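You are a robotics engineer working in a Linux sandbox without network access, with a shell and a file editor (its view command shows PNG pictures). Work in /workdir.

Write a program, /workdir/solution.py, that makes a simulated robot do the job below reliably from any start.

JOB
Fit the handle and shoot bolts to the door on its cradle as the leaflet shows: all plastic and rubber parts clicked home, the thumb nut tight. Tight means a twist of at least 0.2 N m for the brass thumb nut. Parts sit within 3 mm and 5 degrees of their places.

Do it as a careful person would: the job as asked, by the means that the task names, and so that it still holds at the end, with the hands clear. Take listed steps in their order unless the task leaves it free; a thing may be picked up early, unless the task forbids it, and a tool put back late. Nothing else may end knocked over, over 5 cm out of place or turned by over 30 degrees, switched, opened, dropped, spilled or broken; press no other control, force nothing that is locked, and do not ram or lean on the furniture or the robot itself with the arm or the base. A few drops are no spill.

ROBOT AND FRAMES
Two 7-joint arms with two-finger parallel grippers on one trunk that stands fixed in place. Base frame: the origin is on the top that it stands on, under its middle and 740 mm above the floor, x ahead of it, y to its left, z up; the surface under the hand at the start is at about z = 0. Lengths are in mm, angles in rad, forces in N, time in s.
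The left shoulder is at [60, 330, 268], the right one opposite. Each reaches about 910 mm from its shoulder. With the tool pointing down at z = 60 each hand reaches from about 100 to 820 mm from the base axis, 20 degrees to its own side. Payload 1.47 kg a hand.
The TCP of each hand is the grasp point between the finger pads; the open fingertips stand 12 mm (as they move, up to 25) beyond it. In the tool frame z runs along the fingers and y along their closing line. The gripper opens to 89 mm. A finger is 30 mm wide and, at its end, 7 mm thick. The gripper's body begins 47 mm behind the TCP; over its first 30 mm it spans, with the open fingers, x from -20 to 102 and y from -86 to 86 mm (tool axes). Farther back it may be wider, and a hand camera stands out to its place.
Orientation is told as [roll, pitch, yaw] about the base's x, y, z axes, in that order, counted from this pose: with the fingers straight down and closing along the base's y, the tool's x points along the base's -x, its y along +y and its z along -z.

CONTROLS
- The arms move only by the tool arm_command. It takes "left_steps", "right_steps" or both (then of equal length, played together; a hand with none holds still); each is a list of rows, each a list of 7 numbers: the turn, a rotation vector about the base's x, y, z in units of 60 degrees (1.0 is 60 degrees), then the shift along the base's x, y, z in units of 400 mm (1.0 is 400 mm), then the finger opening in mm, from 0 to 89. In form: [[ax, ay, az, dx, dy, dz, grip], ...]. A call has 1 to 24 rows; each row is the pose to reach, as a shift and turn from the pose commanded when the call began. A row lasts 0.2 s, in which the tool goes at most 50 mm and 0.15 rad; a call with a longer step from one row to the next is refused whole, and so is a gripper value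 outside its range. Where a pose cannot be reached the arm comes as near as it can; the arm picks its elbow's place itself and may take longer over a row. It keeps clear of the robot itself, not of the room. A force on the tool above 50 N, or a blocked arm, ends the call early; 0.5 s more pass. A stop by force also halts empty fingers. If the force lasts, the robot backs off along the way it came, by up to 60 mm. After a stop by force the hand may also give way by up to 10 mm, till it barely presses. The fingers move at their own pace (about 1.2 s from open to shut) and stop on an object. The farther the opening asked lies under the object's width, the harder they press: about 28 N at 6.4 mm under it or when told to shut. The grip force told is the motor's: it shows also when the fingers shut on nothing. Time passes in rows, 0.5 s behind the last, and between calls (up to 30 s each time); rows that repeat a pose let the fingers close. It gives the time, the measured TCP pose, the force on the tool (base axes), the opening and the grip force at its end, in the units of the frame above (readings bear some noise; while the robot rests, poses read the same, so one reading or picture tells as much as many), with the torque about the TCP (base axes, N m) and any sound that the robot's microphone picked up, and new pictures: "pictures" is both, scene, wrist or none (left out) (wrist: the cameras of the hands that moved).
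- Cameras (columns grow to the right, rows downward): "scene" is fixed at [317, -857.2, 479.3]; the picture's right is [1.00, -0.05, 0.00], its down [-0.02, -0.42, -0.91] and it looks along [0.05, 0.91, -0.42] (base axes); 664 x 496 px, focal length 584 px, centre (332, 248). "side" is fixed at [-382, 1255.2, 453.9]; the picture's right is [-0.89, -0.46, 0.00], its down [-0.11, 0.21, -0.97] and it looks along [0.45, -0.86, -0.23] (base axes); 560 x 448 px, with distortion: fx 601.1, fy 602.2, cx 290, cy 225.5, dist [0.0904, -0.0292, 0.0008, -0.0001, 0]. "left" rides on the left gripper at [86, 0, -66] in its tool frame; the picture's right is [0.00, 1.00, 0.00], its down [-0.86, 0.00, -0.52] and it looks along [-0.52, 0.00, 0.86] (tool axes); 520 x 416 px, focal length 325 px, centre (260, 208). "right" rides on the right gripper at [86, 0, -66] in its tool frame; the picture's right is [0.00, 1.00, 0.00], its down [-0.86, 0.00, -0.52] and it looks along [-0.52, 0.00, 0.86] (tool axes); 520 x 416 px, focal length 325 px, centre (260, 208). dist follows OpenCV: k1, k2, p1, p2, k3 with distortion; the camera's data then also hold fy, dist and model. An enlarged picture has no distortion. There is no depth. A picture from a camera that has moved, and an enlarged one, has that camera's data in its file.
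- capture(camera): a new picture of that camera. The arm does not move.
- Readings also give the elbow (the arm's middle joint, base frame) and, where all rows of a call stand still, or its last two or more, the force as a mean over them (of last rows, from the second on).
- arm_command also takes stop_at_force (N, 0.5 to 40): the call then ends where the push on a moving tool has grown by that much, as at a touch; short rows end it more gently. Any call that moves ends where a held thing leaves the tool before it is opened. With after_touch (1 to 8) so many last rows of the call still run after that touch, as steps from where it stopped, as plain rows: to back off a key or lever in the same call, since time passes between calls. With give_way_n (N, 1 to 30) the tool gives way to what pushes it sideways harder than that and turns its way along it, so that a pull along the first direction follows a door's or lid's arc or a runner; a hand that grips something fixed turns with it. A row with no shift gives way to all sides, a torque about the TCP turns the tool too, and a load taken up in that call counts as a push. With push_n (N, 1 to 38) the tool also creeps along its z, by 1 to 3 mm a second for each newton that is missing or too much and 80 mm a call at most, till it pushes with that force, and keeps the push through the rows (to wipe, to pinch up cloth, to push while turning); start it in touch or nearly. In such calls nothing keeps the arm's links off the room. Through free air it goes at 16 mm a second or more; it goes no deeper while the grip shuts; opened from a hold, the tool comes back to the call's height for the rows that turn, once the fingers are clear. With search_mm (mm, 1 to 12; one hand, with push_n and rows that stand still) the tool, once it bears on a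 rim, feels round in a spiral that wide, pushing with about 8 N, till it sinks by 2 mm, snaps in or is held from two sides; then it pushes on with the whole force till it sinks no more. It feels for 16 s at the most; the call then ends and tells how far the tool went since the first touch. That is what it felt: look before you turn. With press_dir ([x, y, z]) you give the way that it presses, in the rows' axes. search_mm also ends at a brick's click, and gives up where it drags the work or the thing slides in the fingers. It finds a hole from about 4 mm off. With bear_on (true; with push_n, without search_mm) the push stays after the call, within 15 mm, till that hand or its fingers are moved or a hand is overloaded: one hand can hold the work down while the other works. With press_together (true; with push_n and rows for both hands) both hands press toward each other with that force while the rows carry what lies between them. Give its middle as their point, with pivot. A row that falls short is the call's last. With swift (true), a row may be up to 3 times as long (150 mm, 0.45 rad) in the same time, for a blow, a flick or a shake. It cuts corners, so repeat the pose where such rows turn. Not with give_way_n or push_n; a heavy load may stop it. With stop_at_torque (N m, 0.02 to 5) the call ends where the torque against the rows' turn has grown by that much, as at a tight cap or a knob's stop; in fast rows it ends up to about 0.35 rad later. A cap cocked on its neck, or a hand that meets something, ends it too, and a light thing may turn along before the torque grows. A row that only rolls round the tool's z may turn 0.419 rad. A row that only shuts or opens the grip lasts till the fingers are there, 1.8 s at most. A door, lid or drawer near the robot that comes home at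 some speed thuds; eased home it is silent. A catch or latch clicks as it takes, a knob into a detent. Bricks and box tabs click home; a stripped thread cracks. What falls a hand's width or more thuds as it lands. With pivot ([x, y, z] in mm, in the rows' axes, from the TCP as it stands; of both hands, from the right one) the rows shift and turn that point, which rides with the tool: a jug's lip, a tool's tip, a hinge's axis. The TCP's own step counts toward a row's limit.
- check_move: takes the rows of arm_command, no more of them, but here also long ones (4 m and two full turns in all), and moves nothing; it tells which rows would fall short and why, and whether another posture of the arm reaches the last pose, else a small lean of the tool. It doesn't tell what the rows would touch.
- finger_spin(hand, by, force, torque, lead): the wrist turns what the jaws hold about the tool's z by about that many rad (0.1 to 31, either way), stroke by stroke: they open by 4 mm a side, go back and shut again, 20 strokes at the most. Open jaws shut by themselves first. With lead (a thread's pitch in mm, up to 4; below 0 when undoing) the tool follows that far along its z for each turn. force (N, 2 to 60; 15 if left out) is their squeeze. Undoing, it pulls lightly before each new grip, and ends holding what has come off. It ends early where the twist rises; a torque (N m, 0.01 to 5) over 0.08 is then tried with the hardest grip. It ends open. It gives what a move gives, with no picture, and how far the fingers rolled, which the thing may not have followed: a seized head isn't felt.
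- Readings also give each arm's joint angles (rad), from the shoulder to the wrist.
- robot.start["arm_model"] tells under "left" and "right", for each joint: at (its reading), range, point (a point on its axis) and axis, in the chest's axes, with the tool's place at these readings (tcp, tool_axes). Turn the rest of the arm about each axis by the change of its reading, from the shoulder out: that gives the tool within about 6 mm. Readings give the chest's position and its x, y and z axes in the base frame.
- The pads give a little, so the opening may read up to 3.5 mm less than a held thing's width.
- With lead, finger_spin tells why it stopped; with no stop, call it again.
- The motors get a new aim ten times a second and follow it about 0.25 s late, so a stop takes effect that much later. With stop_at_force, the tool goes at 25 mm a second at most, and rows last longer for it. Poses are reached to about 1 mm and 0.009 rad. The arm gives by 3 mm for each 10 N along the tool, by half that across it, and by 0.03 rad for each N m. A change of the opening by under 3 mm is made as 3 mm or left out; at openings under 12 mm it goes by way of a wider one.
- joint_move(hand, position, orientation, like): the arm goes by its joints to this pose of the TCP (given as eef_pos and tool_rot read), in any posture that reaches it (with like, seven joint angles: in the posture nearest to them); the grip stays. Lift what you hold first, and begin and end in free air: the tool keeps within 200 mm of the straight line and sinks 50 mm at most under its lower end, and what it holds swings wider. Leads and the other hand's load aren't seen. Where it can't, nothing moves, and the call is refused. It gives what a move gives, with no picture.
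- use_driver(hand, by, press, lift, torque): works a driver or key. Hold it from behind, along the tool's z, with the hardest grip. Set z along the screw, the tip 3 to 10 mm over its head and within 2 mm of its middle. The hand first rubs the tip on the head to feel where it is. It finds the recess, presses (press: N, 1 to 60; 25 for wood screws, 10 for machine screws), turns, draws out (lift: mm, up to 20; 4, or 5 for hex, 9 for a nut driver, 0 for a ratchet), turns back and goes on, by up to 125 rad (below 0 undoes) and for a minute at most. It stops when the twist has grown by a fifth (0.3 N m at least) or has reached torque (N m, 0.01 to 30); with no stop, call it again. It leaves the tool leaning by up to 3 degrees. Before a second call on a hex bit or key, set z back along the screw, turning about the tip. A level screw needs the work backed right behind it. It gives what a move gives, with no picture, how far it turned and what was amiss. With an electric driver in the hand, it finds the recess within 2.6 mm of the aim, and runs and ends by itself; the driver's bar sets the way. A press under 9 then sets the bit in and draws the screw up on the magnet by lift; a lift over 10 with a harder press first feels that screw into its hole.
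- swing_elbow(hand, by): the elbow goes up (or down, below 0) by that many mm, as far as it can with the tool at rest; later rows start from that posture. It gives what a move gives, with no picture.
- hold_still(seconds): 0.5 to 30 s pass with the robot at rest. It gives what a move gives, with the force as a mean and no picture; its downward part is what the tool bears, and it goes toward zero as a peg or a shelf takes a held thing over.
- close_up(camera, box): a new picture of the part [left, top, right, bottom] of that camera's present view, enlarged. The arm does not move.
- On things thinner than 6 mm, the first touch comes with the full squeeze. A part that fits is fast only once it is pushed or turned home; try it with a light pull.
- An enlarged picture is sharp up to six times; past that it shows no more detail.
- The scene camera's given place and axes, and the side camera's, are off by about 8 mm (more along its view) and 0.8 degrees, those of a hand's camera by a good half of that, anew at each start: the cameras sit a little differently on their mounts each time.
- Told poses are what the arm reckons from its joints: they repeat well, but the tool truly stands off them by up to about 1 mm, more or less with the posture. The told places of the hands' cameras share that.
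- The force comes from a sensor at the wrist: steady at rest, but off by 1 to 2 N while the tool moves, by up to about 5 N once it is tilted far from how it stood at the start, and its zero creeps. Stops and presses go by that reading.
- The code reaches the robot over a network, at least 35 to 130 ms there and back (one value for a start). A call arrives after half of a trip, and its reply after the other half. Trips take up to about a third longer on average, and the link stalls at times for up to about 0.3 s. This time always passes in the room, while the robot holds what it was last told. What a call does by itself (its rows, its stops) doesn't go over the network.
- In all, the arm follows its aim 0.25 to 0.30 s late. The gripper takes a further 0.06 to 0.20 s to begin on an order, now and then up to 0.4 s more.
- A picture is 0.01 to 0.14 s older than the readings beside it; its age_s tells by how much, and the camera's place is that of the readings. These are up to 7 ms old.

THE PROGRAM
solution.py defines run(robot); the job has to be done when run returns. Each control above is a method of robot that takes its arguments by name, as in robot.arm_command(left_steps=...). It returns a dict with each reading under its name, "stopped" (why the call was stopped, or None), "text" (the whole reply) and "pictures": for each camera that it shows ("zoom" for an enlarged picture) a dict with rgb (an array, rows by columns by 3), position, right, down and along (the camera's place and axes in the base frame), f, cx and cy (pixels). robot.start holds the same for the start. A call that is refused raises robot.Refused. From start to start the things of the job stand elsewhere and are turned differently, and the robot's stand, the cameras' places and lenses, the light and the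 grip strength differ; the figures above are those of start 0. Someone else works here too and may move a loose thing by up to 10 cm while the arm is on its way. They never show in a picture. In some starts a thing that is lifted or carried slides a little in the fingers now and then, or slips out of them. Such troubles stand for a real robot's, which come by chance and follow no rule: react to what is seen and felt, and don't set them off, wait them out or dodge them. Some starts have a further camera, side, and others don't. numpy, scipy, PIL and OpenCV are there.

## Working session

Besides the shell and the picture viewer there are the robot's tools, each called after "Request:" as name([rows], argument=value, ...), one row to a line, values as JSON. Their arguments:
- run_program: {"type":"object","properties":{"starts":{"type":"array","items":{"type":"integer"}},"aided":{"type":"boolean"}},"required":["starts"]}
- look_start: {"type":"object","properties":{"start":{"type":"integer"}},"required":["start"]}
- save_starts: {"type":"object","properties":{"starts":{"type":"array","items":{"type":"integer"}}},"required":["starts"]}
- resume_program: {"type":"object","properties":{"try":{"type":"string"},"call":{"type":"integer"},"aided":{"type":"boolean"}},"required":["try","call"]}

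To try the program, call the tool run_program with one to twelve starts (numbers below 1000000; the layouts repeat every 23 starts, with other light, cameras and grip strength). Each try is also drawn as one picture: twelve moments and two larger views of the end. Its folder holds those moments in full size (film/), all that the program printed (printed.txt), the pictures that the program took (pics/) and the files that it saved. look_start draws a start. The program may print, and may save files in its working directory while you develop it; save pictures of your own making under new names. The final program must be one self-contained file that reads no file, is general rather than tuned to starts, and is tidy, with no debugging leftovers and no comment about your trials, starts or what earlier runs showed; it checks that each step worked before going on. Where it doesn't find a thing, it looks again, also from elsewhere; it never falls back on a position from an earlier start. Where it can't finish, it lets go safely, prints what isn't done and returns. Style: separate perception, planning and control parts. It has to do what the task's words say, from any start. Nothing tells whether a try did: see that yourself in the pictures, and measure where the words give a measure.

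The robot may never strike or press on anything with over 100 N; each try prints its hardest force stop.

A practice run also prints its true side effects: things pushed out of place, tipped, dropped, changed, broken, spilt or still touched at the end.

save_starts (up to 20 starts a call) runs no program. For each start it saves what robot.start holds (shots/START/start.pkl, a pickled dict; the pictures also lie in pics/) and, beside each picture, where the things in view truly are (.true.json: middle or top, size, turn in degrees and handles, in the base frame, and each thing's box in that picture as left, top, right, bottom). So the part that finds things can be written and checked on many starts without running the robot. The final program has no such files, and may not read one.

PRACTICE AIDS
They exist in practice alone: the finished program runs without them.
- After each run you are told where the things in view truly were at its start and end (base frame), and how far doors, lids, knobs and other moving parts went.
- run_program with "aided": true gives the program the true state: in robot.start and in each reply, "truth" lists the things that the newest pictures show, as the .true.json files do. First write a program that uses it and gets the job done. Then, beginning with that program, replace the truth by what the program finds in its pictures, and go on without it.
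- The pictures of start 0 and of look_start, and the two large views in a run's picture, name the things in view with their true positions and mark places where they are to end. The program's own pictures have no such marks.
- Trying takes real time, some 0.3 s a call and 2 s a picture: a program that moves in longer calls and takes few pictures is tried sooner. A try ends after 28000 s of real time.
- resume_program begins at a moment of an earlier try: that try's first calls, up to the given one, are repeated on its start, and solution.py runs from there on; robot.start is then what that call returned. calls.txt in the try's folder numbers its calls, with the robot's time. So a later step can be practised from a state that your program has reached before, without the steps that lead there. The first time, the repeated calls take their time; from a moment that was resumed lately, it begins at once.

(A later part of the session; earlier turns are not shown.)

```bash
cd /workdir && cat src/70_job.py
```

```text
# ======================================================================================
# The job
# ======================================================================================

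class Stuck(Exception):
    """A step cannot be finished."""


def attempts(count, what):
    yield from range(count)
    raise Stuck(f"{what} failed again and again")


class Worker:
    """Looks around the bench and moves parts on it."""

    def __init__(self, robot):
        self.rig, self.bench = Rig(robot), Bench()
        self.hands = self.rig.hands
        self.failed = []  # hands and tool poses that led to trouble
        self.board_moved = False
        self.load = None  # the hand, the part, its pose in the tool frame and its width

    def planner(self, *without):
        return Planner(self.bench, self.hands, without, self.failed)

    def others(self, part, *more):
        return self.bench.solids([part, *more]).near(part.middle, part.kind.radius + 150)

    # ---------------------------------------------------------------- getting about

    def go(self, hand, target, alone=True):
        """Takes a hand to a pose in free air, with the other one out of its way."""
        if alone:
            self.park(self.hands[1 - hand.side])
        if self.load and self.load[0] is hand:
            _, part, held, _ = self.load
            way = self.planner(part).way(hand, target, apply(held, part.shape.points[::4]))
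        else:
            way = self.planner().way(hand, target)
        if way is None:
            raise Trouble(f"there is no free way for the {hand.name} hand")
        hand.follow(*way)

    def park(self, hand):
        if not hand.parked:
            self.go(hand, self.planner().parking(hand), alone=False)
            hand.parked = True

    def face(self, point, reach, pitch, part=None, hands=None, **wishes):
        """Brings a camera to where it sees a point from so far off, and gives its hand."""
        for _ in range(3):
            choice = self.planner(part).viewpoint(hands or self.hands, np.array(point, float), reach, pitch, **wishes)
            if choice is None:
                break
            try:
                self.go(*choice)
                return choice[0]
            except Trouble:
                self.failed.append(choice)
        raise Trouble(f"no camera can be brought to see {np.round(point)}")

    # ---------------------------------------------------------------- looking

    def sweep(self, points, height, heading=0.0):
        """Views straight down on some points, as far as they can be reached."""
        views = []
        for point in points:
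            try:
                hand = self.face(point, height, 0.55, heading=heading)
                views.append(hand.overview())
            except Trouble as trouble:
                print(trouble)
        return views

    def calibrate(self, hand, door):
        """Finds how the hand's camera sits, from views of the door from several sides. Gives the door's pose."""
        for _ in range(3):
            middle, sightings, views = door[:3, 3] * (1, 1, 0), [], []
            towards = (hand.kinematics.shoulder - middle) * (1, 1, 0)
            point = middle + unit(towards) * np.clip(np.linalg.norm(towards) - 550, 0, 110)
            while len(sightings) < 4 and len(views) < 6:
                views.append(self.face(point, 330, 0.25, hands=[hand], unlike=views).look(point, 600))
                found = find_door(views[-1], middle, 130, 130)
                if found.score > 0.38 and found.seen > 150:
                    sightings.append((views[-1], found.pose))
            if len(sightings) >= 3:
                hand.correction, door, spread = mount_correction(sightings)
                if spread < 1.6:
                    return door
        raise Trouble(f"the {hand.name} camera could not be calibrated")

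    def explore(self):
        for _ in attempts(3, "looking at the bench"):
            self.bench.clear()
            try:
                return self.map_bench()
            except Trouble as trouble:
                print(trouble)

    def map_bench(self):
        """Finds the door, calibrates the cameras on it, and maps the bench around it."""
        bench = self.bench
        for hand in self.hands:
            self.park(hand)
        views = []
        for y, heading in ((-150, 0), (200, 0), (-500, 0), (0, PI), (-350, PI), (450, 0), (-750, 0)):
            views += self.sweep([(350, y, 0)], 520, heading)
            found = find_door(views[-1], (440, y, 0), 200, 400) if views else Fit(None, 0, 0)
            if found.score > 0.38 and found.seen > 200:
                break
        else:
            raise Trouble("the door was not found")
        door = found.pose
        for hand in self.hands[::-1]:
            hand.jaws(0)
            door = self.calibrate(hand, door)
            own = [y for y in door[1, 3] + np.array([50, -210, -470, 310]) if (y > 40) == (hand.side == 0)]
            views += self.sweep([(330, y, 0) for y in own if abs(y - views[0].eye[1]) > 60], 520)
        for view in views:
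            view.pose = view.told @ min(self.hands, key=lambda hand: hand.name != view.camera).correction
        bench.door = bench.add(DOOR, door)
        for attempt in range(3):
            found = find_flat(CRADLE, views, (280, door[1, 3], 0), 110, 150, (-0.05, 0, 0.05), bench.door.solids)
            if found.score > 0.3:
                break
            views += self.sweep([(250, door[1, 3] + 200 * attempt - 100, 0)], 420, PI)
        else:
            raise Trouble("the cradle was not found")
        bench.cradle = bench.add(CRADLE, found.pose)
        bench.find_fixtures(views)
        bench.scan(views, KINDS)

    def see_board(self):
        """Looks again where the kit board lies, if it may have been dragged."""
        board, moved, self.board_moved = self.bench.board, self.board_moved, False
        if moved:
            views = self.sweep([board.middle], 340)
            yaws = yaw_of(board.pose) + np.array([-0.06, 0, 0.06])
            found = find_flat(BOARD, views, board.middle, 24, 24, yaws, self.bench.solids([board]), cell=2.0)
            if found.score > 0.3:
                board.pose = found.pose

    def searches(self, kind):
        """Looks for a kind of part in ever more thorough ways, pausing after each."""
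        x, y, _ = self.bench.cradle.pose[:3, 3]
        for height, heading, xs, ys, thorough in (
                (520, PI, [350], (40, -220, -480, 300), False),
                (280, 0, [x], (-110, 110), True),
                (360, PI / 2, [170, 480], (-450, -230, -10, 210, 400), True),
                (360, -PI / 2, [120, 340, 560], (-520, -310, -100, 110, 320), True)):
            for point in itertools.product(xs, np.add(ys, y), [0]):
                self.bench.scan(self.sweep([point], height, heading), [kind], thorough)
                yield

    def inspect(self, part):
        """Looks at a part from close by and notes its pose; tells whether it is there."""
        kind, middle, others = part.kind, part.middle, self.others(part)
        reach, width, radius = 190 + kind.radius, 2 * kind.radius + 60, min(kind.radius, 25)
        headings = [wrap(yaw_of(part.pose) + PI / 2, PI) + a for a in (0, PI)] if kind is BOLT else [None, None]
        hand = self.face(middle, reach, 0.25, part, radius=radius, heading=headings[0])
        views = [hand.look(middle, width)]
        found = resting = pose_from_one(kind, part.pose, views[0], others)
        doubtful = part.failures or found.seen < 60 or (kind in LONG_KINDS and lies_over(self.bench.cradle, part))
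        if doubtful or found.score * outline_share(kind, found.pose, views[0], others) < 0.5:
            hints = [found.pose, part.pose] if found.score > 0.45 else [part.pose, found.pose]
            hand = self.face(middle, reach, 0.1, part, radius=radius, unlike=views, heading=headings[1])
            views.append(hand.look(middle, width))
            found = pose_from_two(kind, hints, views, others)
            share = np.mean([outline_share(kind, found.pose, view, others) for view in views])
            if found.score * max(share, 0.55) < (0.22 if kind is HANDLE else 0.3) or share < 0.22 or found.seen < 70:
                self.bench.dismiss(part)
                self.bench.scan([hand.overview()], [kind], thorough=kind in LONG_KINDS or part.score == 1)
                return False
            if kind in SMALL_KINDS and resting.score > 0.5 and kind.misfit(found.pose, resting.pose) < 3.2:
                found = resting
        part.pose, part.views, part.score = found.pose, views, 1.0
        self.bench.drop_doubles(part)
        return True

    def find(self, kind, near):
        """A loose part of a kind, seen from close by. One that is near a point comes first.

        Looks at doubtful sightings take turns with views of other places.
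        """
        searches = self.searches(kind)
        for look in range(100):
            part = min(self.bench.loose([kind]), default=None,
                       key=lambda p: (np.linalg.norm(p.middle - near) > 30, p.failures // 2, not p.views))
            if part is None or (part.score < 0.35 and look % 2):
                if next(searches, "none left") == "none left" and part is None:
                    break
            elif part.views or self.inspect(part):
                return part
        raise Stuck(f"no {kind.name} was found")

    # ---------------------------------------------------------------- handling

    def check_load(self):
        hand, part, held, width = self.load
        part.pose = hand.pose @ held
        if not hand.holds(width):
            raise Trouble(f"the fingers don't hold the {part.kind.name} as they should")

    def pick(self, part, grip):
        """Takes a part and lifts it a little. Tells False if a light pull shows that it is fast."""
        hand, kind = grip.hand, part.kind
        self.go(hand, shifted(grip.tool, HEADROOM * Z))
        hand.jaws(grip.opening)
        view, part.views = hand.look(part.middle, 2 * kind.radius + 40), []
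        found = fit(kind.shape, grip.part, [view], RESTING, (4, 2, 1, 0.5), self.others(part))
        if found.seen > 25 and (found.score < 0.35 or kind.misfit(found.pose, grip.part) > 4):
            raise Trouble(f"the {kind.name} is not where it was seen")
        held = inverse(grip.tool) @ grip.part
        tool = found.pose @ inverse(held) if found.seen > 25 else grip.tool
        closing = tool[:3, 1]
        if abs(closing[2]) > 0.15:
            hand.move(shifted(tool, 15 * unit(Z - closing[2] * closing)), stride=5, stop_at_force=5)
        dip = grip.room + 2.5 if kind in THIN_KINDS and grip.room < 2 else 0  # thin parts are taken at the ground
        hand.move(shifted(tool, -dip * Z), stride=5, stop_at_force=3 if dip else 5)
        if distance(hand.pose, shifted(tool, -dip / 2 * Z)) > 2.5 + dip / 6:
            raise Trouble(f"the fingers met something on their way to the {kind.name}")
        hand.jaws(0)
        if not hand.holds(grip.width):
            hand.jaws(grip.opening)
            raise Trouble(f"the fingers did not shut on the {kind.name} as they should")
        offset = apply(inverse(hand.pose), tool[:3, 3]) * (1, 0, 1)
        self.load, self.rig.loss = (hand, part, shifted(held, offset), grip.width), {}
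        if not self.lift(grip.opening):
            return False
        self.check_load()
        return True

    def lift(self, opening):
        """Raises the load a little. Lets go, and tells False, if a light pull shows that it is fast on the door."""
        hand, part = self.load[:2]
        if self.bench.door.solids.clearance(part.middle[None])[0] < 40 and part.middle[2] > CRADLE_TOP:
            start = hand.pose
            for _ in range(3):
                hand.move(shifted(start, 9 * Z), stride=2, stop_at_force=4)
                if hand.pose[2, 3] > start[2, 3] + 4:
                    break
            else:
                self.let_go(opening)
                return False
        hand.rise(30)
        return True

    def let_go(self, opening):
        hand, part, held, _ = self.load
        part.pose, self.load = hand.pose @ held, None
        hand.jaws(opening)
        hand.rise(HEADROOM)

    def hover(self, grip, berths):
        """Carries the load over its berth and looks how it sits in the fingers.

        Where it has slid, another way to place it is planned. Gives the grip and the view.
        """
        hand, part, held, width = self.load
        planner = self.planner(part)
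        for _ in range(4):
            below = planner.coarse.room_at([grip.part], part.shape.points[::4])[0, 0]
            self.go(hand, shifted(grip.tool, (max(-below, 0) + 24) * Z))
            self.check_load()
            view = hand.look((part.middle + apply(grip.part, part.kind.middle)) / 2, 2 * part.kind.radius + 70)
            found = pose_in_hand(part.kind, part.pose, hand.pose, view)
            slid = part.kind.misfit(found.pose, part.pose) > part.kind.tolerance
            held = inverse(hand.pose) @ found.pose
            self.load = hand, part, held, width
            self.check_load()
            if not slid:
                return grip, view
            grip = (planner.placement(hand, part.kind, held, width, [grip.berth])
                    or planner.placement(hand, part.kind, held, width, berths)
                    or planner.placement_aside(hand, part, held, width))
            if grip is None:
                break
        raise Trouble(f"the {part.kind.name} has slid in the fingers")

    def seat_in_sight(self, part, seat, anchor, views):
        """A part's seat as some views show it. A shoot bolt's tip is aimed at its notch in the door's wall."""
        seen = seat_as_seen(seat, anchor, views, self.others(part, anchor) + part.solids)
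        if part.kind is not BOLT:
            return seen
        door = self.bench.door
        notch = seat_as_seen(seat @ at(180), door, views, self.others(part, door) + part.solids)
        return pose(align(seen[:3, 0], (notch - seen)[:3, 3]) @ seen[:3, :3], seen[:3, 3])

    def lower(self, hand, target, grip):
        """Lowers the load till it is home or nearly. Where it catches, the hand yields, then feels for the hole."""
        part, anchor = self.load[1], grip.berth.anchor

        def height():
            return hand.pose[2, 3] - target[2, 3]

        def sink(to):
            return hand.move(shifted(target, to * Z), stride=4.5, stop_at_force=3)

        top, bottom = height(), -min(grip.berth.release + 1, grip.room - 0.3)
        hand.move(shifted(target, (top - 11) * Z))
        stopped = sink(top - 20) or sink(bottom)
        if anchor is None or not stopped or height() < 0.6:
            return True
        self.board_moved |= anchor is self.bench.board
        steady = anchor is not self.bench.board and part.kind not in (WASHER, HANDLE)
        yielding, feeling = {"push_n": 6, "give_way_n": 1.5}, {"push_n": 8, "search_mm": 3}
< truncated lines 308-453 >
...elf.bench.door.pose @ at(x, y, z, yaw), release, self.CARE, anchor, perch)

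    def seat_under(self, part, berth):
        """A berth's pose as the views of a part show it, if they show the part at home or perched there."""
        kind = part.kind
        if np.linalg.norm(part.middle - apply(berth.pose, kind.middle)) > 15:
            return None
        seat = self.seat_in_sight(part, berth.pose, berth.anchor, part.views)
        sight = part.middle - part.views[0].eye  # a single view doesn't tell how far off the part is
        for height in (0, berth.perch):
            rise = np.clip(apply(seat, kind.middle)[2] + height - part.middle[2], -2.5, 2.5) * (len(part.views) == 1)
            if kind.misfit(shifted(part.pose, rise * sight / sight[2]), shifted(seat, height * Z)) < kind.tolerance:
                return seat
        return None

    def fit_part(self, kind, seats, fasten):
        """Brings a part to the first of some seats and makes it fast there; gives the seat that it has filled."""
        self.rig.clicks, tries = 0, 0
        for _ in attempts(24, f"fitting a {kind.name}"):
            try:
                part, fast = self.find(kind, apply(seats[0].pose, kind.middle)), False
                berth = min(seats, key=lambda berth: distance(berth.pose, part.pose))
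                seat = self.seat_under(part, berth)
                if seat is None or berth is not seats[0] or tries >= 2:
                    self.rig.clicks, tries = 0, 0
                    fast = not self.carry(part, seats) and seat is not None
                    if not fast:
                        continue
                tries += 1
                if fasten is None or fasten(part, berth._replace(pose=seat)) or (fast and kind is not NUT):
                    part.loose, part.pose = False, part.pose if kind is CRANK else kind.twin(seat, part.pose)
                    return berth
                part.views = []
            except Trouble as trouble:
                print(trouble)

    def fit_parts(self, kind, seats, fasten=None):
        """Fills some seats in their order. Those that are still free can hold a part while it is gripped anew."""
        while seats:
            filled = self.fit_part(kind, seats, fasten)
            seats = [berth for berth in seats if berth is not filled]

    def bring_tips(self, part, point, gap, opening, leans):
        """Brings the fingertips over a point of a seated part. Gives the hand and the pose that touches it."""
        choice = self.planner(part).touch(point, gap, opening - gap, leans)
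        if choice is None:
            raise Trouble(f"the fingers can't get at the {part.kind.name}")
        hand, tool = choice
        try:
            self.go(hand, shifted(tool, HEADROOM * Z))
        except Trouble:
            self.failed.append(choice)
            raise
        hand.jaws(opening)
        return choice

    def press(self, part, berth):
        """Presses a part home with the fingertips; tells whether it clicked."""
        point = apply(berth.pose, part.shape.solids.corners[:, 2].max() * Z)
        gap = 15.0 if part.kind is BUSH else 0.0
        hand, tool = self.bring_tips(part, point, gap, gap, np.radians((0,) if gap else (0, 8, -8, 16, -16)))
        hand.move(shifted(tool, (berth.perch + 3.5) * Z), stride=5, stop_at_force=5)
        if distance(hand.pose, tool) < berth.perch + 6:
            for push in (13, 25, 37):
                hand.bear_down(6, push_n=push, give_way_n=2)
                if self.rig.clicks > 0:
                    break
            else:
                hand.change_push(43 - max(hand.force[2], 35))
            hand.change_push(-max(hand.force[2], 0))
        hand.rise(HEADROOM)
        if self.rig.clicks < 1:
            self.failed.append((hand, tool))
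        return self.rig.clicks > 0

    def tighten(self, nut, berth):
        """Runs the nut down the stud; tells whether it then resists a twist of over 0.2 N m."""
        lowest = berth.pose[2, 3] + 4
        hand, tool = self.bring_tips(nut, np.r_[nut.pose[:2, 3], max(nut.pose[2, 3] + 4, lowest)], 24.8, 38.0, [0.0])
        hand.reach(tool, stride=5, stop_at_force=5)
        twist = 0.0
        for _ in range(7):
            reply = self.rig.call("finger_spin", hand=hand.name, by=31, force=20, torque=0.27, lead=1)
            hand.opening = hand.gap
            hand.move(shifted(hand.pose, max(lowest + fingertip(24.8) - hand.pose[2, 3], 0) * Z))
            if reply["stopped"] and "twist" in reply["stopped"]:
                twist = self.try_twist(hand)
                if twist > 0.215:
                    break
        hand.rise(60)
        view = hand.look(apply(berth.pose, NUT.middle), 70)
        axis = pose(berth.pose[:3, :3], np.r_[berth.anchor.pose[:2, 3], berth.pose[2, 3]])
        seat = seat_as_seen(axis, berth.anchor, [view], self.others(nut, berth.anchor))
        found = fit(NUT.shape, seat, [view], (0.01, 0.01, 0.01, 0.3, 0.3, 4), (4, 2, 1, 0.5), self.others(nut))
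        nut.pose = found.pose
        print(f"the thumb nut resists {twist:.2f} N m, {found.pose[2, 3] - seat[2, 3]:.1f} mm above its seat")
        return twist > 0.215 and found.pose[2, 3] - seat[2, 3] < 3.5

    def try_twist(self, hand):
        """Turns the nut on with the hardest grip, and gives the largest twist that it resisted."""
        opening, twists = hand.opening, []
        hand.jaws(0)
        rest = hand.twist
        for _ in range(4):
            self.rig.play({hand: [hand.pose @ at(yaw=0.012 * k) for k in (1, 2, 2)]})
            twists.append(abs(hand.twist - rest))
            if twists[-1] > 0.25:
                break
        hand.jaws(opening)
        return max(twists)

    # ---------------------------------------------------------------- the door

    def clear_cradle(self):
        """Moves aside the loose parts that lie on the cradle or in the door."""
        bench = self.bench
        bench.scan(self.sweep([bench.cradle.pose[:3, 3]], 400), SMALL_KINDS)
        for _ in attempts(20, "clearing the cradle"):
            parts = [part for part in bench.loose() if lies_over(bench.cradle, part) or lies_over(bench.door, part)]
            if not parts:
                return
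            try:
                if parts[0].views or self.inspect(parts[0]):
                    self.carry(parts[0])
            except Trouble as trouble:
                print(trouble)

    def nest_handle(self):
        """Puts the handle into its nest, or sees to it that it still lies there."""
        self.clear_cradle()
        for handle in self.bench.fitted(HANDLE):
            handle.loose, handle.views = True, []
        # Aimed at the tab by the spindle: one that met the lever's end would tilt the handle in the fingers.
        seat = self.bench.cradle.pose @ at(SPINDLE_X, 1.0, CRADLE_FLOOR, -PI / 2)
        self.fit_parts(HANDLE, [Berth(seat, 2.5, self.CARE, self.bench.cradle)])

    def see_door(self):
        """The door's pose, from above its last known place."""
        bench, door = self.bench, self.bench.door
        others = bench.solids([door])
        for heading in (0, PI, PI / 2):
            views = self.sweep([door.pose[:3, 3]], 420, heading)
            poses = [door.pose, pose(door.pose[:3, :3], door.pose[:3, 3] * (1, 1, 0))]
            poses += [bench.cradle.pose @ at(z=CRADLE_TOP + height) for height in (0, 8)]
            poses += [find_door(view, door.pose[:3, 3], 130, 130).pose for view in views]
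            found = best_fit(DOOR, poses, views, (0.05, 0.05, 0.05, 6, 6, 3), (6, 3, 1.5, 0.8), others)
            if found.score > 0.36 and found.seen > 200:
                return found.pose
        raise Stuck("the door is lost from sight")

    def set_jaws(self, opening):
        for hand in self.hands:
            hand.opening = opening
        self.rig.play({hand: [hand.pose] for hand in self.hands})

    def grip_door(self, grips):
        """Shuts both hands on the door's wall, and gives their poses in the door's frame."""
        door, targets = self.bench.door, {}
        for hand in self.hands:
            found = fit(DOOR, door.pose, [hand.look(apply(hand.pose, (0, 0, 70)), 300)],
                        (0.003, 0.003, 0.01, 3, 3, 0.5), (4, 2, 1, 0.5), self.bench.solids([door]))
            planned, seen = door.pose @ grips[hand], found.pose @ grips[hand]
            if found.score < 0.3 or distance(seen, planned) > 5:
                raise Trouble("the door is not where it was seen")
            targets[hand] = pose(planned[:3, :3], seen[:3, 3])
        if self.rig.move(targets, stride=5, stop_at_force=6):
            raise Trouble("the fingers met something on their way to the door")
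        self.set_jaws(0)
        return {hand: inverse(door.pose) @ hand.pose for hand in self.hands}

    def move_door(self, grips, target, **options):
        """Takes the held door to a pose, and notes how far it has come; tells why it was stopped."""
        if not all(0.7 < hand.gap < 5 for hand in self.hands):
            raise Trouble("the fingers don't hold the door as they should")
        stopped = self.rig.move({hand: target @ grip for hand, grip in grips.items()}, **options)
        lag = np.mean([(hand.pose - target @ grip)[:3, 3] for hand, grip in grips.items()], axis=0)
        self.bench.door.pose = shifted(target, lag)
        return stopped

    def lift_door(self, grips, goal):
        """Takes the held door up and over to another place, where it clears the spindle."""
        start = self.bench.door.pose
        for waypoint in (shifted(start, 12 * Z), *(shifted(T, (112 - T[2, 3]) * Z) for T in (start, goal))):
            if self.move_door(grips, waypoint, stride=25):
                raise Trouble("the door met something on its way")

    def carry_door(self, home, seat):
        """Lifts the door with both hands and lowers it over the spindle. Where it catches on that, it goes back."""
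        door = self.bench.door
        grips = self.planner(door).door_grips(home, seat)
        if grips is None:
            raise Trouble("no way was found to hold the door")
        for hand in sorted(self.hands, key=lambda hand: hand.parked):
            self.go(hand, shifted(door.pose @ grips[hand], 60 * Z), alone=False)
        self.set_jaws(18)
        try:
            grips = self.grip_door(grips)
            self.lift_door(grips, seat)
            views = [hand.look(apply(hand.pose, (0, 0, 30)), 300) for hand in self.hands]
            above = shifted(seat, 60 * Z)
            found = fit(DOOR, above, views, (0.02, 0.02, 0.02, 3, 3, 3), (6, 3, 1.5, 0.8))
            if found.score > 0.35 and door_misfit(found.pose, above) > 2.5:
                grips = {hand: inverse(found.pose) @ hand.pose for hand in self.hands}
                self.move_door(grips, above, stride=10)
            for _ in range(2):
                self.move_door(grips, shifted(seat, -Z), stride=4.5, stop_at_force=8)
            if door.pose[2, 3] > seat[2, 3] + 10:
                self.lift_door(grips, home)
                self.move_door(grips, shifted(home, 20 * Z), stride=25)
                raise Trouble("the door caught on the spindle")
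        except Trouble:
            if any(hand.gap < 5 for hand in self.hands):
                self.rig.move({hand: shifted(hand.pose, (28 - hand.pose[2, 3]) * Z) for hand in self.hands},
                              stride=5, stop_at_force=6)
            raise
        finally:
            self.set_jaws(18)
            self.rig.move({hand: shifted(hand.pose, 70 * Z) for hand in self.hands}, stride=30)

    def lay_door(self):
        door, seat = self.bench.door, self.bench.cradle.pose @ at(z=CRADLE_TOP)
        home = door.pose
        self.clear_cradle()
        for attempt in attempts(7, "laying the door on the cradle"):
            door.pose = self.see_door()
            if door_misfit(door.pose, seat) < 3.5:
                door.pose = seat
                return
            if door.pose[2, 3] < 10:
                home = door.pose
                if attempt:
                    self.nest_handle()
            try:
                self.carry_door(home, seat)
            except Trouble as trouble:
                print(trouble)

    # ---------------------------------------------------------------- the steps

    def steps(self):
        """The leaflet's steps in their order, each with what does it."""
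        bench = self.bench

        def last(kind):
            return bench.fitted(kind)[-1]

        def hub(kind):
            return apply(inverse(bench.door.pose), last(kind).pose[:3, 3])[:2]

        def pin(side):
            crank = CRANK.twin(last(CRANK).pose, bench.door.pose)
            return apply(inverse(bench.door.pose) @ crank, (20 * side, 0, 0))[:2]

        def bolts():
            for side in (-1, 1):
                x, y = pin(side)
                yaw = np.arctan2(-180 * side - y, SPINDLE_X + 20 * side - x)
                self.fit_parts(BOLT, [self.seat(x, y, BOSS_TOP, 4, last(CRANK), yaw=yaw)])

        def lay(kind, z, release, anchor):
            self.fit_parts(kind, [self.seat(*hub(anchor), z, release, last(anchor))])

        def click(kind, places, z, anchor):
            self.fit_parts(kind, [self.seat(*place, z, 2.5, anchor, perch=1.7) for place in places], self.press)

        def nut():
            self.fit_parts(NUT, [self.seat(*hub(CRANK), 33, 6.5, last(CRANK), perch=6)], self.tighten)

        return [("look at the bench", self.explore),
                ("put the handle into its nest", self.nest_handle),
                ("lay the door on the cradle", self.lay_door),
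                ("click the bush home", lambda: click(BUSH, [hub(HANDLE)], 6, last(HANDLE))),
                ("put the crank on the spindle", lambda: lay(CRANK, 14, 0.5, HANDLE)),
                ("put the shoot bolts on their pins", bolts),
                ("click the clips home", lambda: click(CLIP, [pin(-1), pin(1)], 22, last(CRANK))),
                ("click the bolt guides home", lambda: click(GUIDE, GUIDE_BOSSES, BOSS_TOP, bench.door)),
                ("put the washer on", lambda: lay(WASHER, 30, 3, CRANK)),
                ("tighten the thumb nut", nut),
                ("click the buffers home", lambda: click(BUFFER, BUFFER_BOSSES, 12, bench.door))]

    def work(self):
        """Does the steps; gives those that are not done."""
        steps = self.steps()
        try:
            while steps:
                steps[0][1]()
                print("done:", steps.pop(0)[0])
        except (Stuck, Trouble) as trouble:
            print(trouble)
        for hand in self.hands:
            try:
                if self.load and self.load[0] is hand:
                    self.recover(hand)
                self.park(hand)
            except Trouble as trouble:
                print(trouble)
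        return [name for name, _ in steps]


def run(robot):
    undone = Fitter(robot).work()
    print("NOT DONE: " + "; ".join(undone) if undone else "All steps are done.")
```

```bash
cd /workdir && sed -n 305,456p src/70_job.py
```

```text
        self.board_moved |= anchor is self.bench.board
        steady = anchor is not self.bench.board and part.kind not in (WASHER, HANDLE)
        yielding, feeling = {"push_n": 6, "give_way_n": 1.5}, {"push_n": 8, "search_mm": 3}
        for push in [yielding] + [feeling if steady else yielding] * 2:
            hand.bear_down(4, **push)
            hand.change_push(-0.85 * max(hand.force[2], 0))
            self.check_load()
            if height() > 1.6:
                hand.move(shifted(hand.pose, (bottom - height()) * Z), stride=4.5, stop_at_force=3)
            if height() < 1.6 or distance(hand.pose, shifted(target, height() * Z)) > 6:
                break
        return height() < 1.6

    def place(self, grip, berths=()):
        """Puts the load down at a berth, lets go and looks whether it is there."""
        hand, part = self.load[:2]
        for nearer in (0.0, 1.4, -1.4):
            grip, view = self.hover(grip, berths)
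            berth, seat = grip.berth, grip.part
            if berth.anchor:
                seat = self.seat_in_sight(part, seat, berth.anchor, [view])
            held = self.load[2]
            if not part.kind.folds:
                seat = pose(align((grip.tool @ held)[:3, 2], seat[:3, 2]) @ (grip.tool @ held)[:3, :3], seat[:3, 3])
            target = shifted(seat @ inverse(held), nearer * unit(np.cross(grip.tool[:3, 1], Z)))
            if self.lower(hand, target, grip):
                break
            if not self.lift(grip.opening):
                return
        else:
            raise Trouble(f"the {part.kind.name} did not go into its place")
        self.let_go(grip.opening)
        lying = shifted(seat, (berth.perch - berth.release) * Z)
        view = hand.look(apply(lying, part.kind.middle), 2 * part.kind.radius + 50)
        found = fit(part.shape, lying, [view], (0.02, 0.02, 0.1, 2, 2, 0.5), (2.5, 1.2, 0.6), self.others(part))
        part.pose, part.failures = lying, 0
        if found.score > 0.42 and part.kind.misfit(found.pose, lying) < 5:
            part.pose, part.views = found.pose, [view] * (found.score > 0.5 and part.kind in SMALL_KINDS)

    def carry(self, part, seats=()):
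        """Takes a part one stage towards the first of some seats, or aside. Tells False if it proves to be fast."""
        self.see_board()
        planner = self.planner(part)
        _, first, second = planner.journey(part, seats)
        if first is None or part.failures % 4 == 3:
            part.failures += 1
            self.make_room(part, seats)
            return True
        grip = first
        try:
            if not self.pick(part, first):
                return False
            grip = second
            self.place(second, [*seats, *planner.stands(part.kind)])
        except Trouble:
            self.failed.append((grip.hand, grip.tool))
            part.failures += 1
            self.recover(grip.hand)
            raise
        return True

    def recover(self, hand):
        """Frees a hand after trouble, setting down what it holds on a free spot."""
        if not self.load:
            return hand.rise(30)
        _, part, held, width = self.load
        part.pose, tips = hand.pose @ held, apply(hand.pose, [fingertip(hand.gap) * Z])
        if not hand.holds(width) and self.others(part).clearance(tips)[0] < 15:
            return self.let_go(max(width, hand.gap) + 5)  # the fingers may have shut on something else
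        if not self.lift(width + 5):
            return
        for _ in range(3):
            part.pose = hand.pose @ held
            grip = hand.gap > 1.5 and self.planner(part).placement_aside(hand, part, held, hand.gap + 2)
            try:
                if grip:
                    self.go(hand, shifted(grip.tool, 40 * Z))
                break
            except Trouble:
                self.failed.append((hand, grip.tool))
        if hand.gap > 1.5:
            hand.move(shifted(hand.pose, -hand.pose[2, 3] * Z), stride=5, stop_at_force=3)
            self.let_go(min(hand.gap + 12, 89))
        else:
            part.pose, self.load = self.rig.loss.get(hand, hand.pose) @ held, None
            part.pose = shifted(part.pose, (self.others(part).level_under(part.middle) + 8 - part.middle[2]) * Z)

    def shove(self, part):
        """Pushes or drags a part to where it lies more freely; tells whether there was a way to."""
        choice = self.planner(part).shove(part)
        if choice is None:
            return False
        hand, tool, shift, dragging = choice
        try:
            self.go(hand, shifted(tool, HEADROOM * Z))
            hand.jaws(0)
            start = tool
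            if dragging or (part.kind in THIN_KINDS and self.others(part).level_under(part.middle) > part.middle[2] - 4):
                hand.move(shifted(tool, -4 * Z), stride=3, stop_at_force=2)
                start = hand.pose if distance(hand.pose, tool) < 5 else tool
            hand.reach(start, stride=5, stop_at_force=5)
            hand.move(shifted(start, shift + 3 * unit(shift) * (not dragging)), stride=5, stop_at_force=6)
            part.pose = shifted(part.pose, (hand.pose - start)[:3, 3] * (1, 1, 0))
            hand.move(shifted(hand.pose, 4 * Z if dragging else -3 * unit(shift)))
        except Trouble:
            self.failed.append((hand, tool))
            raise
        finally:
            part.views = []
            hand.rise(HEADROOM)
        return True

    def clear_away(self, part):
        """Carries or pushes aside a part that is in the way; tells whether there was a way to."""
        if not (part.views or self.inspect(part)):
            return True
        if self.planner(part).journey(part)[1] is None:
            part.failures += 2
            return self.shove(part)
        self.carry(part)
        part.failures += 1
        return True

    def make_room(self, part, seats):
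        """Helps a part that can't be taken: by moving aside a loose part near it or its goal, or by pushing it."""
        if part.failures == 1:
            part.views = []
            return
        places = np.array([part.middle] + [apply(seat.pose, part.kind.middle) for seat in seats[:1]])
        spans = {other: np.linalg.norm(places - other.middle, axis=1).min() - other.kind.radius
                 for other in self.bench.loose() if other is not part and other.failures < 2}
        near = sorted((other for other in spans if spans[other] < 70), key=spans.get)[:3]
        in_way = (other for other in near if part.failures > 4
                  or other.kind not in THIN_KINDS and self.planner(part, other).journey(part, seats)[1])
        if not (any(map(self.clear_away, in_way)) or self.shove(part) or any(map(self.clear_away, near))):
            part.views = []
            if part.failures > 4:
                self.bench.dismiss(part)
            raise Trouble(f"no way was found to take the {part.kind.name}")


class Fitter(Worker):
    """Does the leaflet's steps."""

    CARE = 10.0

    def seat(self, x, y, z, release, anchor, perch=0.0, yaw=0.0):
        """A berth given in the frame of the door."""
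        return Berth(self.bench.door.pose @ at(x, y, z, yaw), release, self.CARE, anchor, perch)

    def seat_under(self, part, berth):
        """A berth's pose as the views of a part show it, if they show the part at home or perched there."""
```

```bash
cd /workdir && cat src/60_control.py; cat dev/exp_washer.py
```

```text
# ======================================================================================
# Control
# ======================================================================================

class Trouble(Exception):
    """A step did not go as planned."""


class Rig:
    """The robot, with its newest readings."""

    def __init__(self, robot):
        self.robot, self.readings = robot, robot.start
        self.hands = [Hand(self, side, name) for side, name in enumerate(("left", "right"))]
        self.clicks = 0  # those that were heard, less those that were heard coming undone
        self.loss = {}  # where the hands stood when a held thing fell

    def call(self, control, **arguments):
        try:
            self.readings = getattr(self.robot, control)(**arguments)
        except self.robot.Refused as refusal:
            raise Trouble(f"{control} was refused: {refusal}") from None
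        heard = str(self.readings.get("heard"))
        self.clicks += heard.count("snap") + heard.count("click") - heard.count("pop")
        if "left the tool" in str(self.readings["stopped"]):
            self.loss = {hand: hand.pose for hand in self.hands}
        return self.readings

    def play(self, paths, **options):
        """Runs rows that take each hand through its poses; tells why they were stopped."""
        steps = {hand.name + "_steps": hand.rows(path) for hand, path in paths.items()}
        reply = self.call("arm_command", **steps, **options)
        return reply["stopped"] or next((why for what, why in reply.items() if "out of reach" in what), None)

    def move(self, targets, stride=45.0, rest=0, **options):
        """Takes hands straight to their targets, by so many mm a row, and rests for some rows."""
        steps = {hand: difference(target, hand.pose) for hand, target in targets.items()}
        count = int(np.ceil(max(max(np.linalg.norm(s[:3]) / 0.14, np.linalg.norm(s[3:]) / stride, 1)
                                for s in steps.values())))
        calls = int(np.ceil(count / (24 - rest)))
        count = int(np.ceil(count / calls))
        shares = np.minimum(np.arange(1, count + rest + 1) / count, 1) / calls
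        for _ in range(calls):
            paths = {hand: [moved(hand.pose, step * share) for share in shares] for hand, step in steps.items()}
            stopped = self.play(paths, **options)
            if stopped:
                return stopped
        return None


class Hand:
    """One arm with its gripper and its camera."""

    def __init__(self, rig, side, name):
        self.rig, self.side, self.name = rig, side, name
        start = rig.readings
        chest = pose(np.array(start["chest axes"]).T, start["chest position"])
        self.kinematics = Kinematics(start["arm_model"][name], chest)
        self.opening = min(self.gap, 89.0)
        self.lens = View(start["pictures"][name], name)
        self.mount = inverse(self.pose) @ self.lens.told
        self.correction = np.eye(4)
        self.parked = False

    def _reading(self, key):
        return self.rig.readings[f"{self.name}_{key}"]

    @property
    def pose(self):
        return pose(Rotation.from_euler("xyz", self._reading("tool_rot")).as_matrix() @ TOOL_DOWN,
                    self._reading("eef_pos"))

    @property
    def joints(self):
        return np.array(self._reading("joint angles"))

    @property
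    def gap(self):
        return self._reading("finger_gap")

    @property
    def force(self):
        return np.array(self._reading("force"))

    @property
    def twist(self):
        return float(self.pose[:3, 2] @ self._reading("wrist_torque"))

    def holds(self, width):
        return max(width - 6, 1.5) < self.gap < width + 2.5

    def rows(self, path):
        scale = np.repeat([PI / 3, 400.0], 3)
        return [[*map(float, difference(T, self.pose) / scale), float(self.opening)] for T in path]

    def move(self, target, **options):
        return self.rig.move({self: target}, **options)

    def reach(self, target, **options):
        """A straight move that has to arrive, or else is taken back."""
        start = self.pose
        if distance(start, target) > 1.5:
            stopped = self.move(target, **options)
            if distance(self.pose, target) > (3 if stopped else 8):
                self.move(start, stride=30)
                raise Trouble(f"the {self.name} hand did not get there: {stopped}")

    def rise(self, height):
        """Goes straight up, and on where only a change of its load has stopped it."""
        top = shifted(self.pose, height * Z)
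        if "left the tool" in (self.move(top, stride=30) or ""):
            self.move(top, stride=30)

    def jaws(self, opening):
        if abs(opening - self.opening) > 2:
            self.opening = opening
            self.rig.play({self: [self.pose]})

    def bear_down(self, rows, **options):
        """Pushes straight down for some rows."""
        return self.rig.play({self: [self.pose] * rows}, press_dir=[0, 0, -1], **options)

    def change_push(self, newtons):
        """Presses down so much harder, or less, making up for how the arm yields: upward and outward."""
        outward = unit((self.pose[:3, 3] - self.kinematics.shoulder) * (1, 1, 0))
        self.move(shifted(self.pose, -newtons * (0.25 * outward + 0.5 * Z)), stride=7 if newtons < 0 else 2)

    def _swing(self, target, joints):
        orientation = Rotation.from_matrix(target[:3, :3] @ TOOL_DOWN).as_euler("xyz")
        stopped = self.rig.call("joint_move", hand=self.name, position=target[:3, 3].tolist(),
                                orientation=orientation.tolist(), like=joints.tolist())["stopped"]
        if stopped:
            raise Trouble(f"the {self.name} arm was stopped: {stopped}")

    def lead(self, tools):
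        """Takes the tool through a line of poses that lie close together."""
        path = [self.pose]
        for T in tools:
            step = difference(T, path[-1])
            count = int(max(np.linalg.norm(step[:3]) / 0.12, np.linalg.norm(step[3:]) / 40)) + 1
            path += [moved(path[-1], step * (k + 1) / count) for k in range(count)]
        for k in range(1, len(path), 18):
            rows = path[k:k + 18]
            stopped = self.rig.play({self: rows})
            if distance(self.pose, rows[-1]) > 5:
                reached = int(np.argmin([distance(self.pose, T) for T in path]))
                for T in path[max(reached - 4, 0):max(reached, 1)][::-1]:
                    self.move(T)
                raise Trouble(f"the {self.name} arm was stopped: {stopped}")

    def follow(self, outward, joints, inward):
        """Takes a planned way. Where the arm won't go by its joints, the tool is led along the same path."""
        self.parked = False
        for T in outward:
            self.reach(T)
        tools = [*self.kinematics.chain(joints)[0][:-1], inward[0]]
        span = np.abs(joints[-1] - joints[0])
        ends = np.linspace(0, len(joints) - 1, int(max(span[0] / 1.1, span[4] / 1.6)) + 2).round().astype(int)
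        for first, last in zip(ends, ends[1:]):
            try:
                self._swing(tools[last], joints[last])
            except Trouble:
                if distance(self.pose, tools[first]) > 20:
                    raise
                self.lead(tools[first + 1:last + 1])
        for T in inward:
            self.reach(T)

    def _close_up(self, corner, size):
        box = [*map(float, corner), *map(float, np.minimum(corner + size, self.lens.size))]
        return self.rig.robot.close_up(camera=self.name, box=box)["pictures"]["zoom"]

    def _view(self, picture):
        return View(picture, self.name, self.correction, finger_solids(self.gap).placed(self.pose))

    def look(self, point, width):
        """An enlarged view that shows so many mm around a point."""
        self.lens.pose = self.pose @ self.mount @ self.correction
        size = self.lens.size * np.clip(width / self.lens.pixel_size(point) / self.lens.size[1], 1 / 6, 1)
        corner = np.clip(self.lens.project(point) - size / 2, 0, self.lens.size - size)
        return self._view(self._close_up(corner, size))

    def overview(self):
        """The camera's whole view, put together from four enlarged tiles of matched brightness."""
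        size = self.lens.size / 2
        pictures = [self._close_up(size * corner, size) for corner in ((0, 0), (1, 0), (0, 1), (1, 1))]
        a, b, c, d = (picture["rgb"].astype(np.float32) + 1 for picture in pictures)
        b *= np.median(a[:, -1] / b[:, 0], axis=0)
        c *= np.median(a[-1] / c[0], axis=0)
        d *= np.median(b[-1] / d[0], axis=0)
        return self._view(dict(pictures[0], rgb=np.vstack([np.hstack([a, b]), np.hstack([c, d])])))


def run(robot):
    f=Fitter(robot); f.explore()
    w=f.find(WASHER,np.zeros(3))
    f.carry(w)
    for press,lean,across in ((0,0,0),(4,0,0),(10,0,0),(0,0,6),(2,0.05,6),(2,0,-6),(1,0,0)):
        print('######## trial',press,lean,across)
        w=f.find(WASHER,w.middle); w.views=[]
        if not f.inspect(w): continue
        ground=float(f.others(w).level_under(w.middle+3*Z))
        tools=np.array([tool_down(np.r_[w.middle[:2],ground],yaw,lean)@at(across,0,-fingertip(22)) for yaw in np.arange(24)*PI/12])
        pl=f.planner(w); hand,tool=pl._best(f.hands,tools,pl.crowding(at(z=2)@tools,22.0,12))
        f.go(hand,shifted(tool,40*Z)); hand.jaws(32)
        hand.move(shifted(tool,-4*Z),stride=4,stop_at_force=2)
        hand.change_push(press-max(hand.force[2],0))
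        hand.jaws(0); g0=hand.gap; T0=hand.pose
        hand.rise(40); g1=hand.gap
        held=inverse(T0)@w.pose
        if g1>15:
            v=hand.look(apply(hand.pose@held,WASHER.middle),70); pose_in_hand(WASHER,hand.pose@held,hand.pose,v)
            T=hand.pose
            try:
                hand.move(shifted(T,(0,0,100))@at(yaw=0.6)); hand.move(T)
            except Trouble as t: print(t)
            g2=hand.gap
            v=hand.look(apply(hand.pose@held,WASHER.middle),70); pose_in_hand(WASHER,hand.pose@held,hand.pose,v)
            hand.move(shifted(T0,-2*Z),stride=5,stop_at_force=3)
            print('RESULT',press,lean,across,'gaps',g0,g1,g2,hand.gap,'z',T0[2,3]-tool[2,3])
        else: print('RESULT',press,lean,across,'gaps',g0,g1,'z',T0[2,3]-tool[2,3])
        hand.jaws(32); hand.rise(50); w.views=[]
    w=f.find(WASHER,w.middle); print('######## shove'); f.shove(w); f.find(WASHER,w.middle)
```

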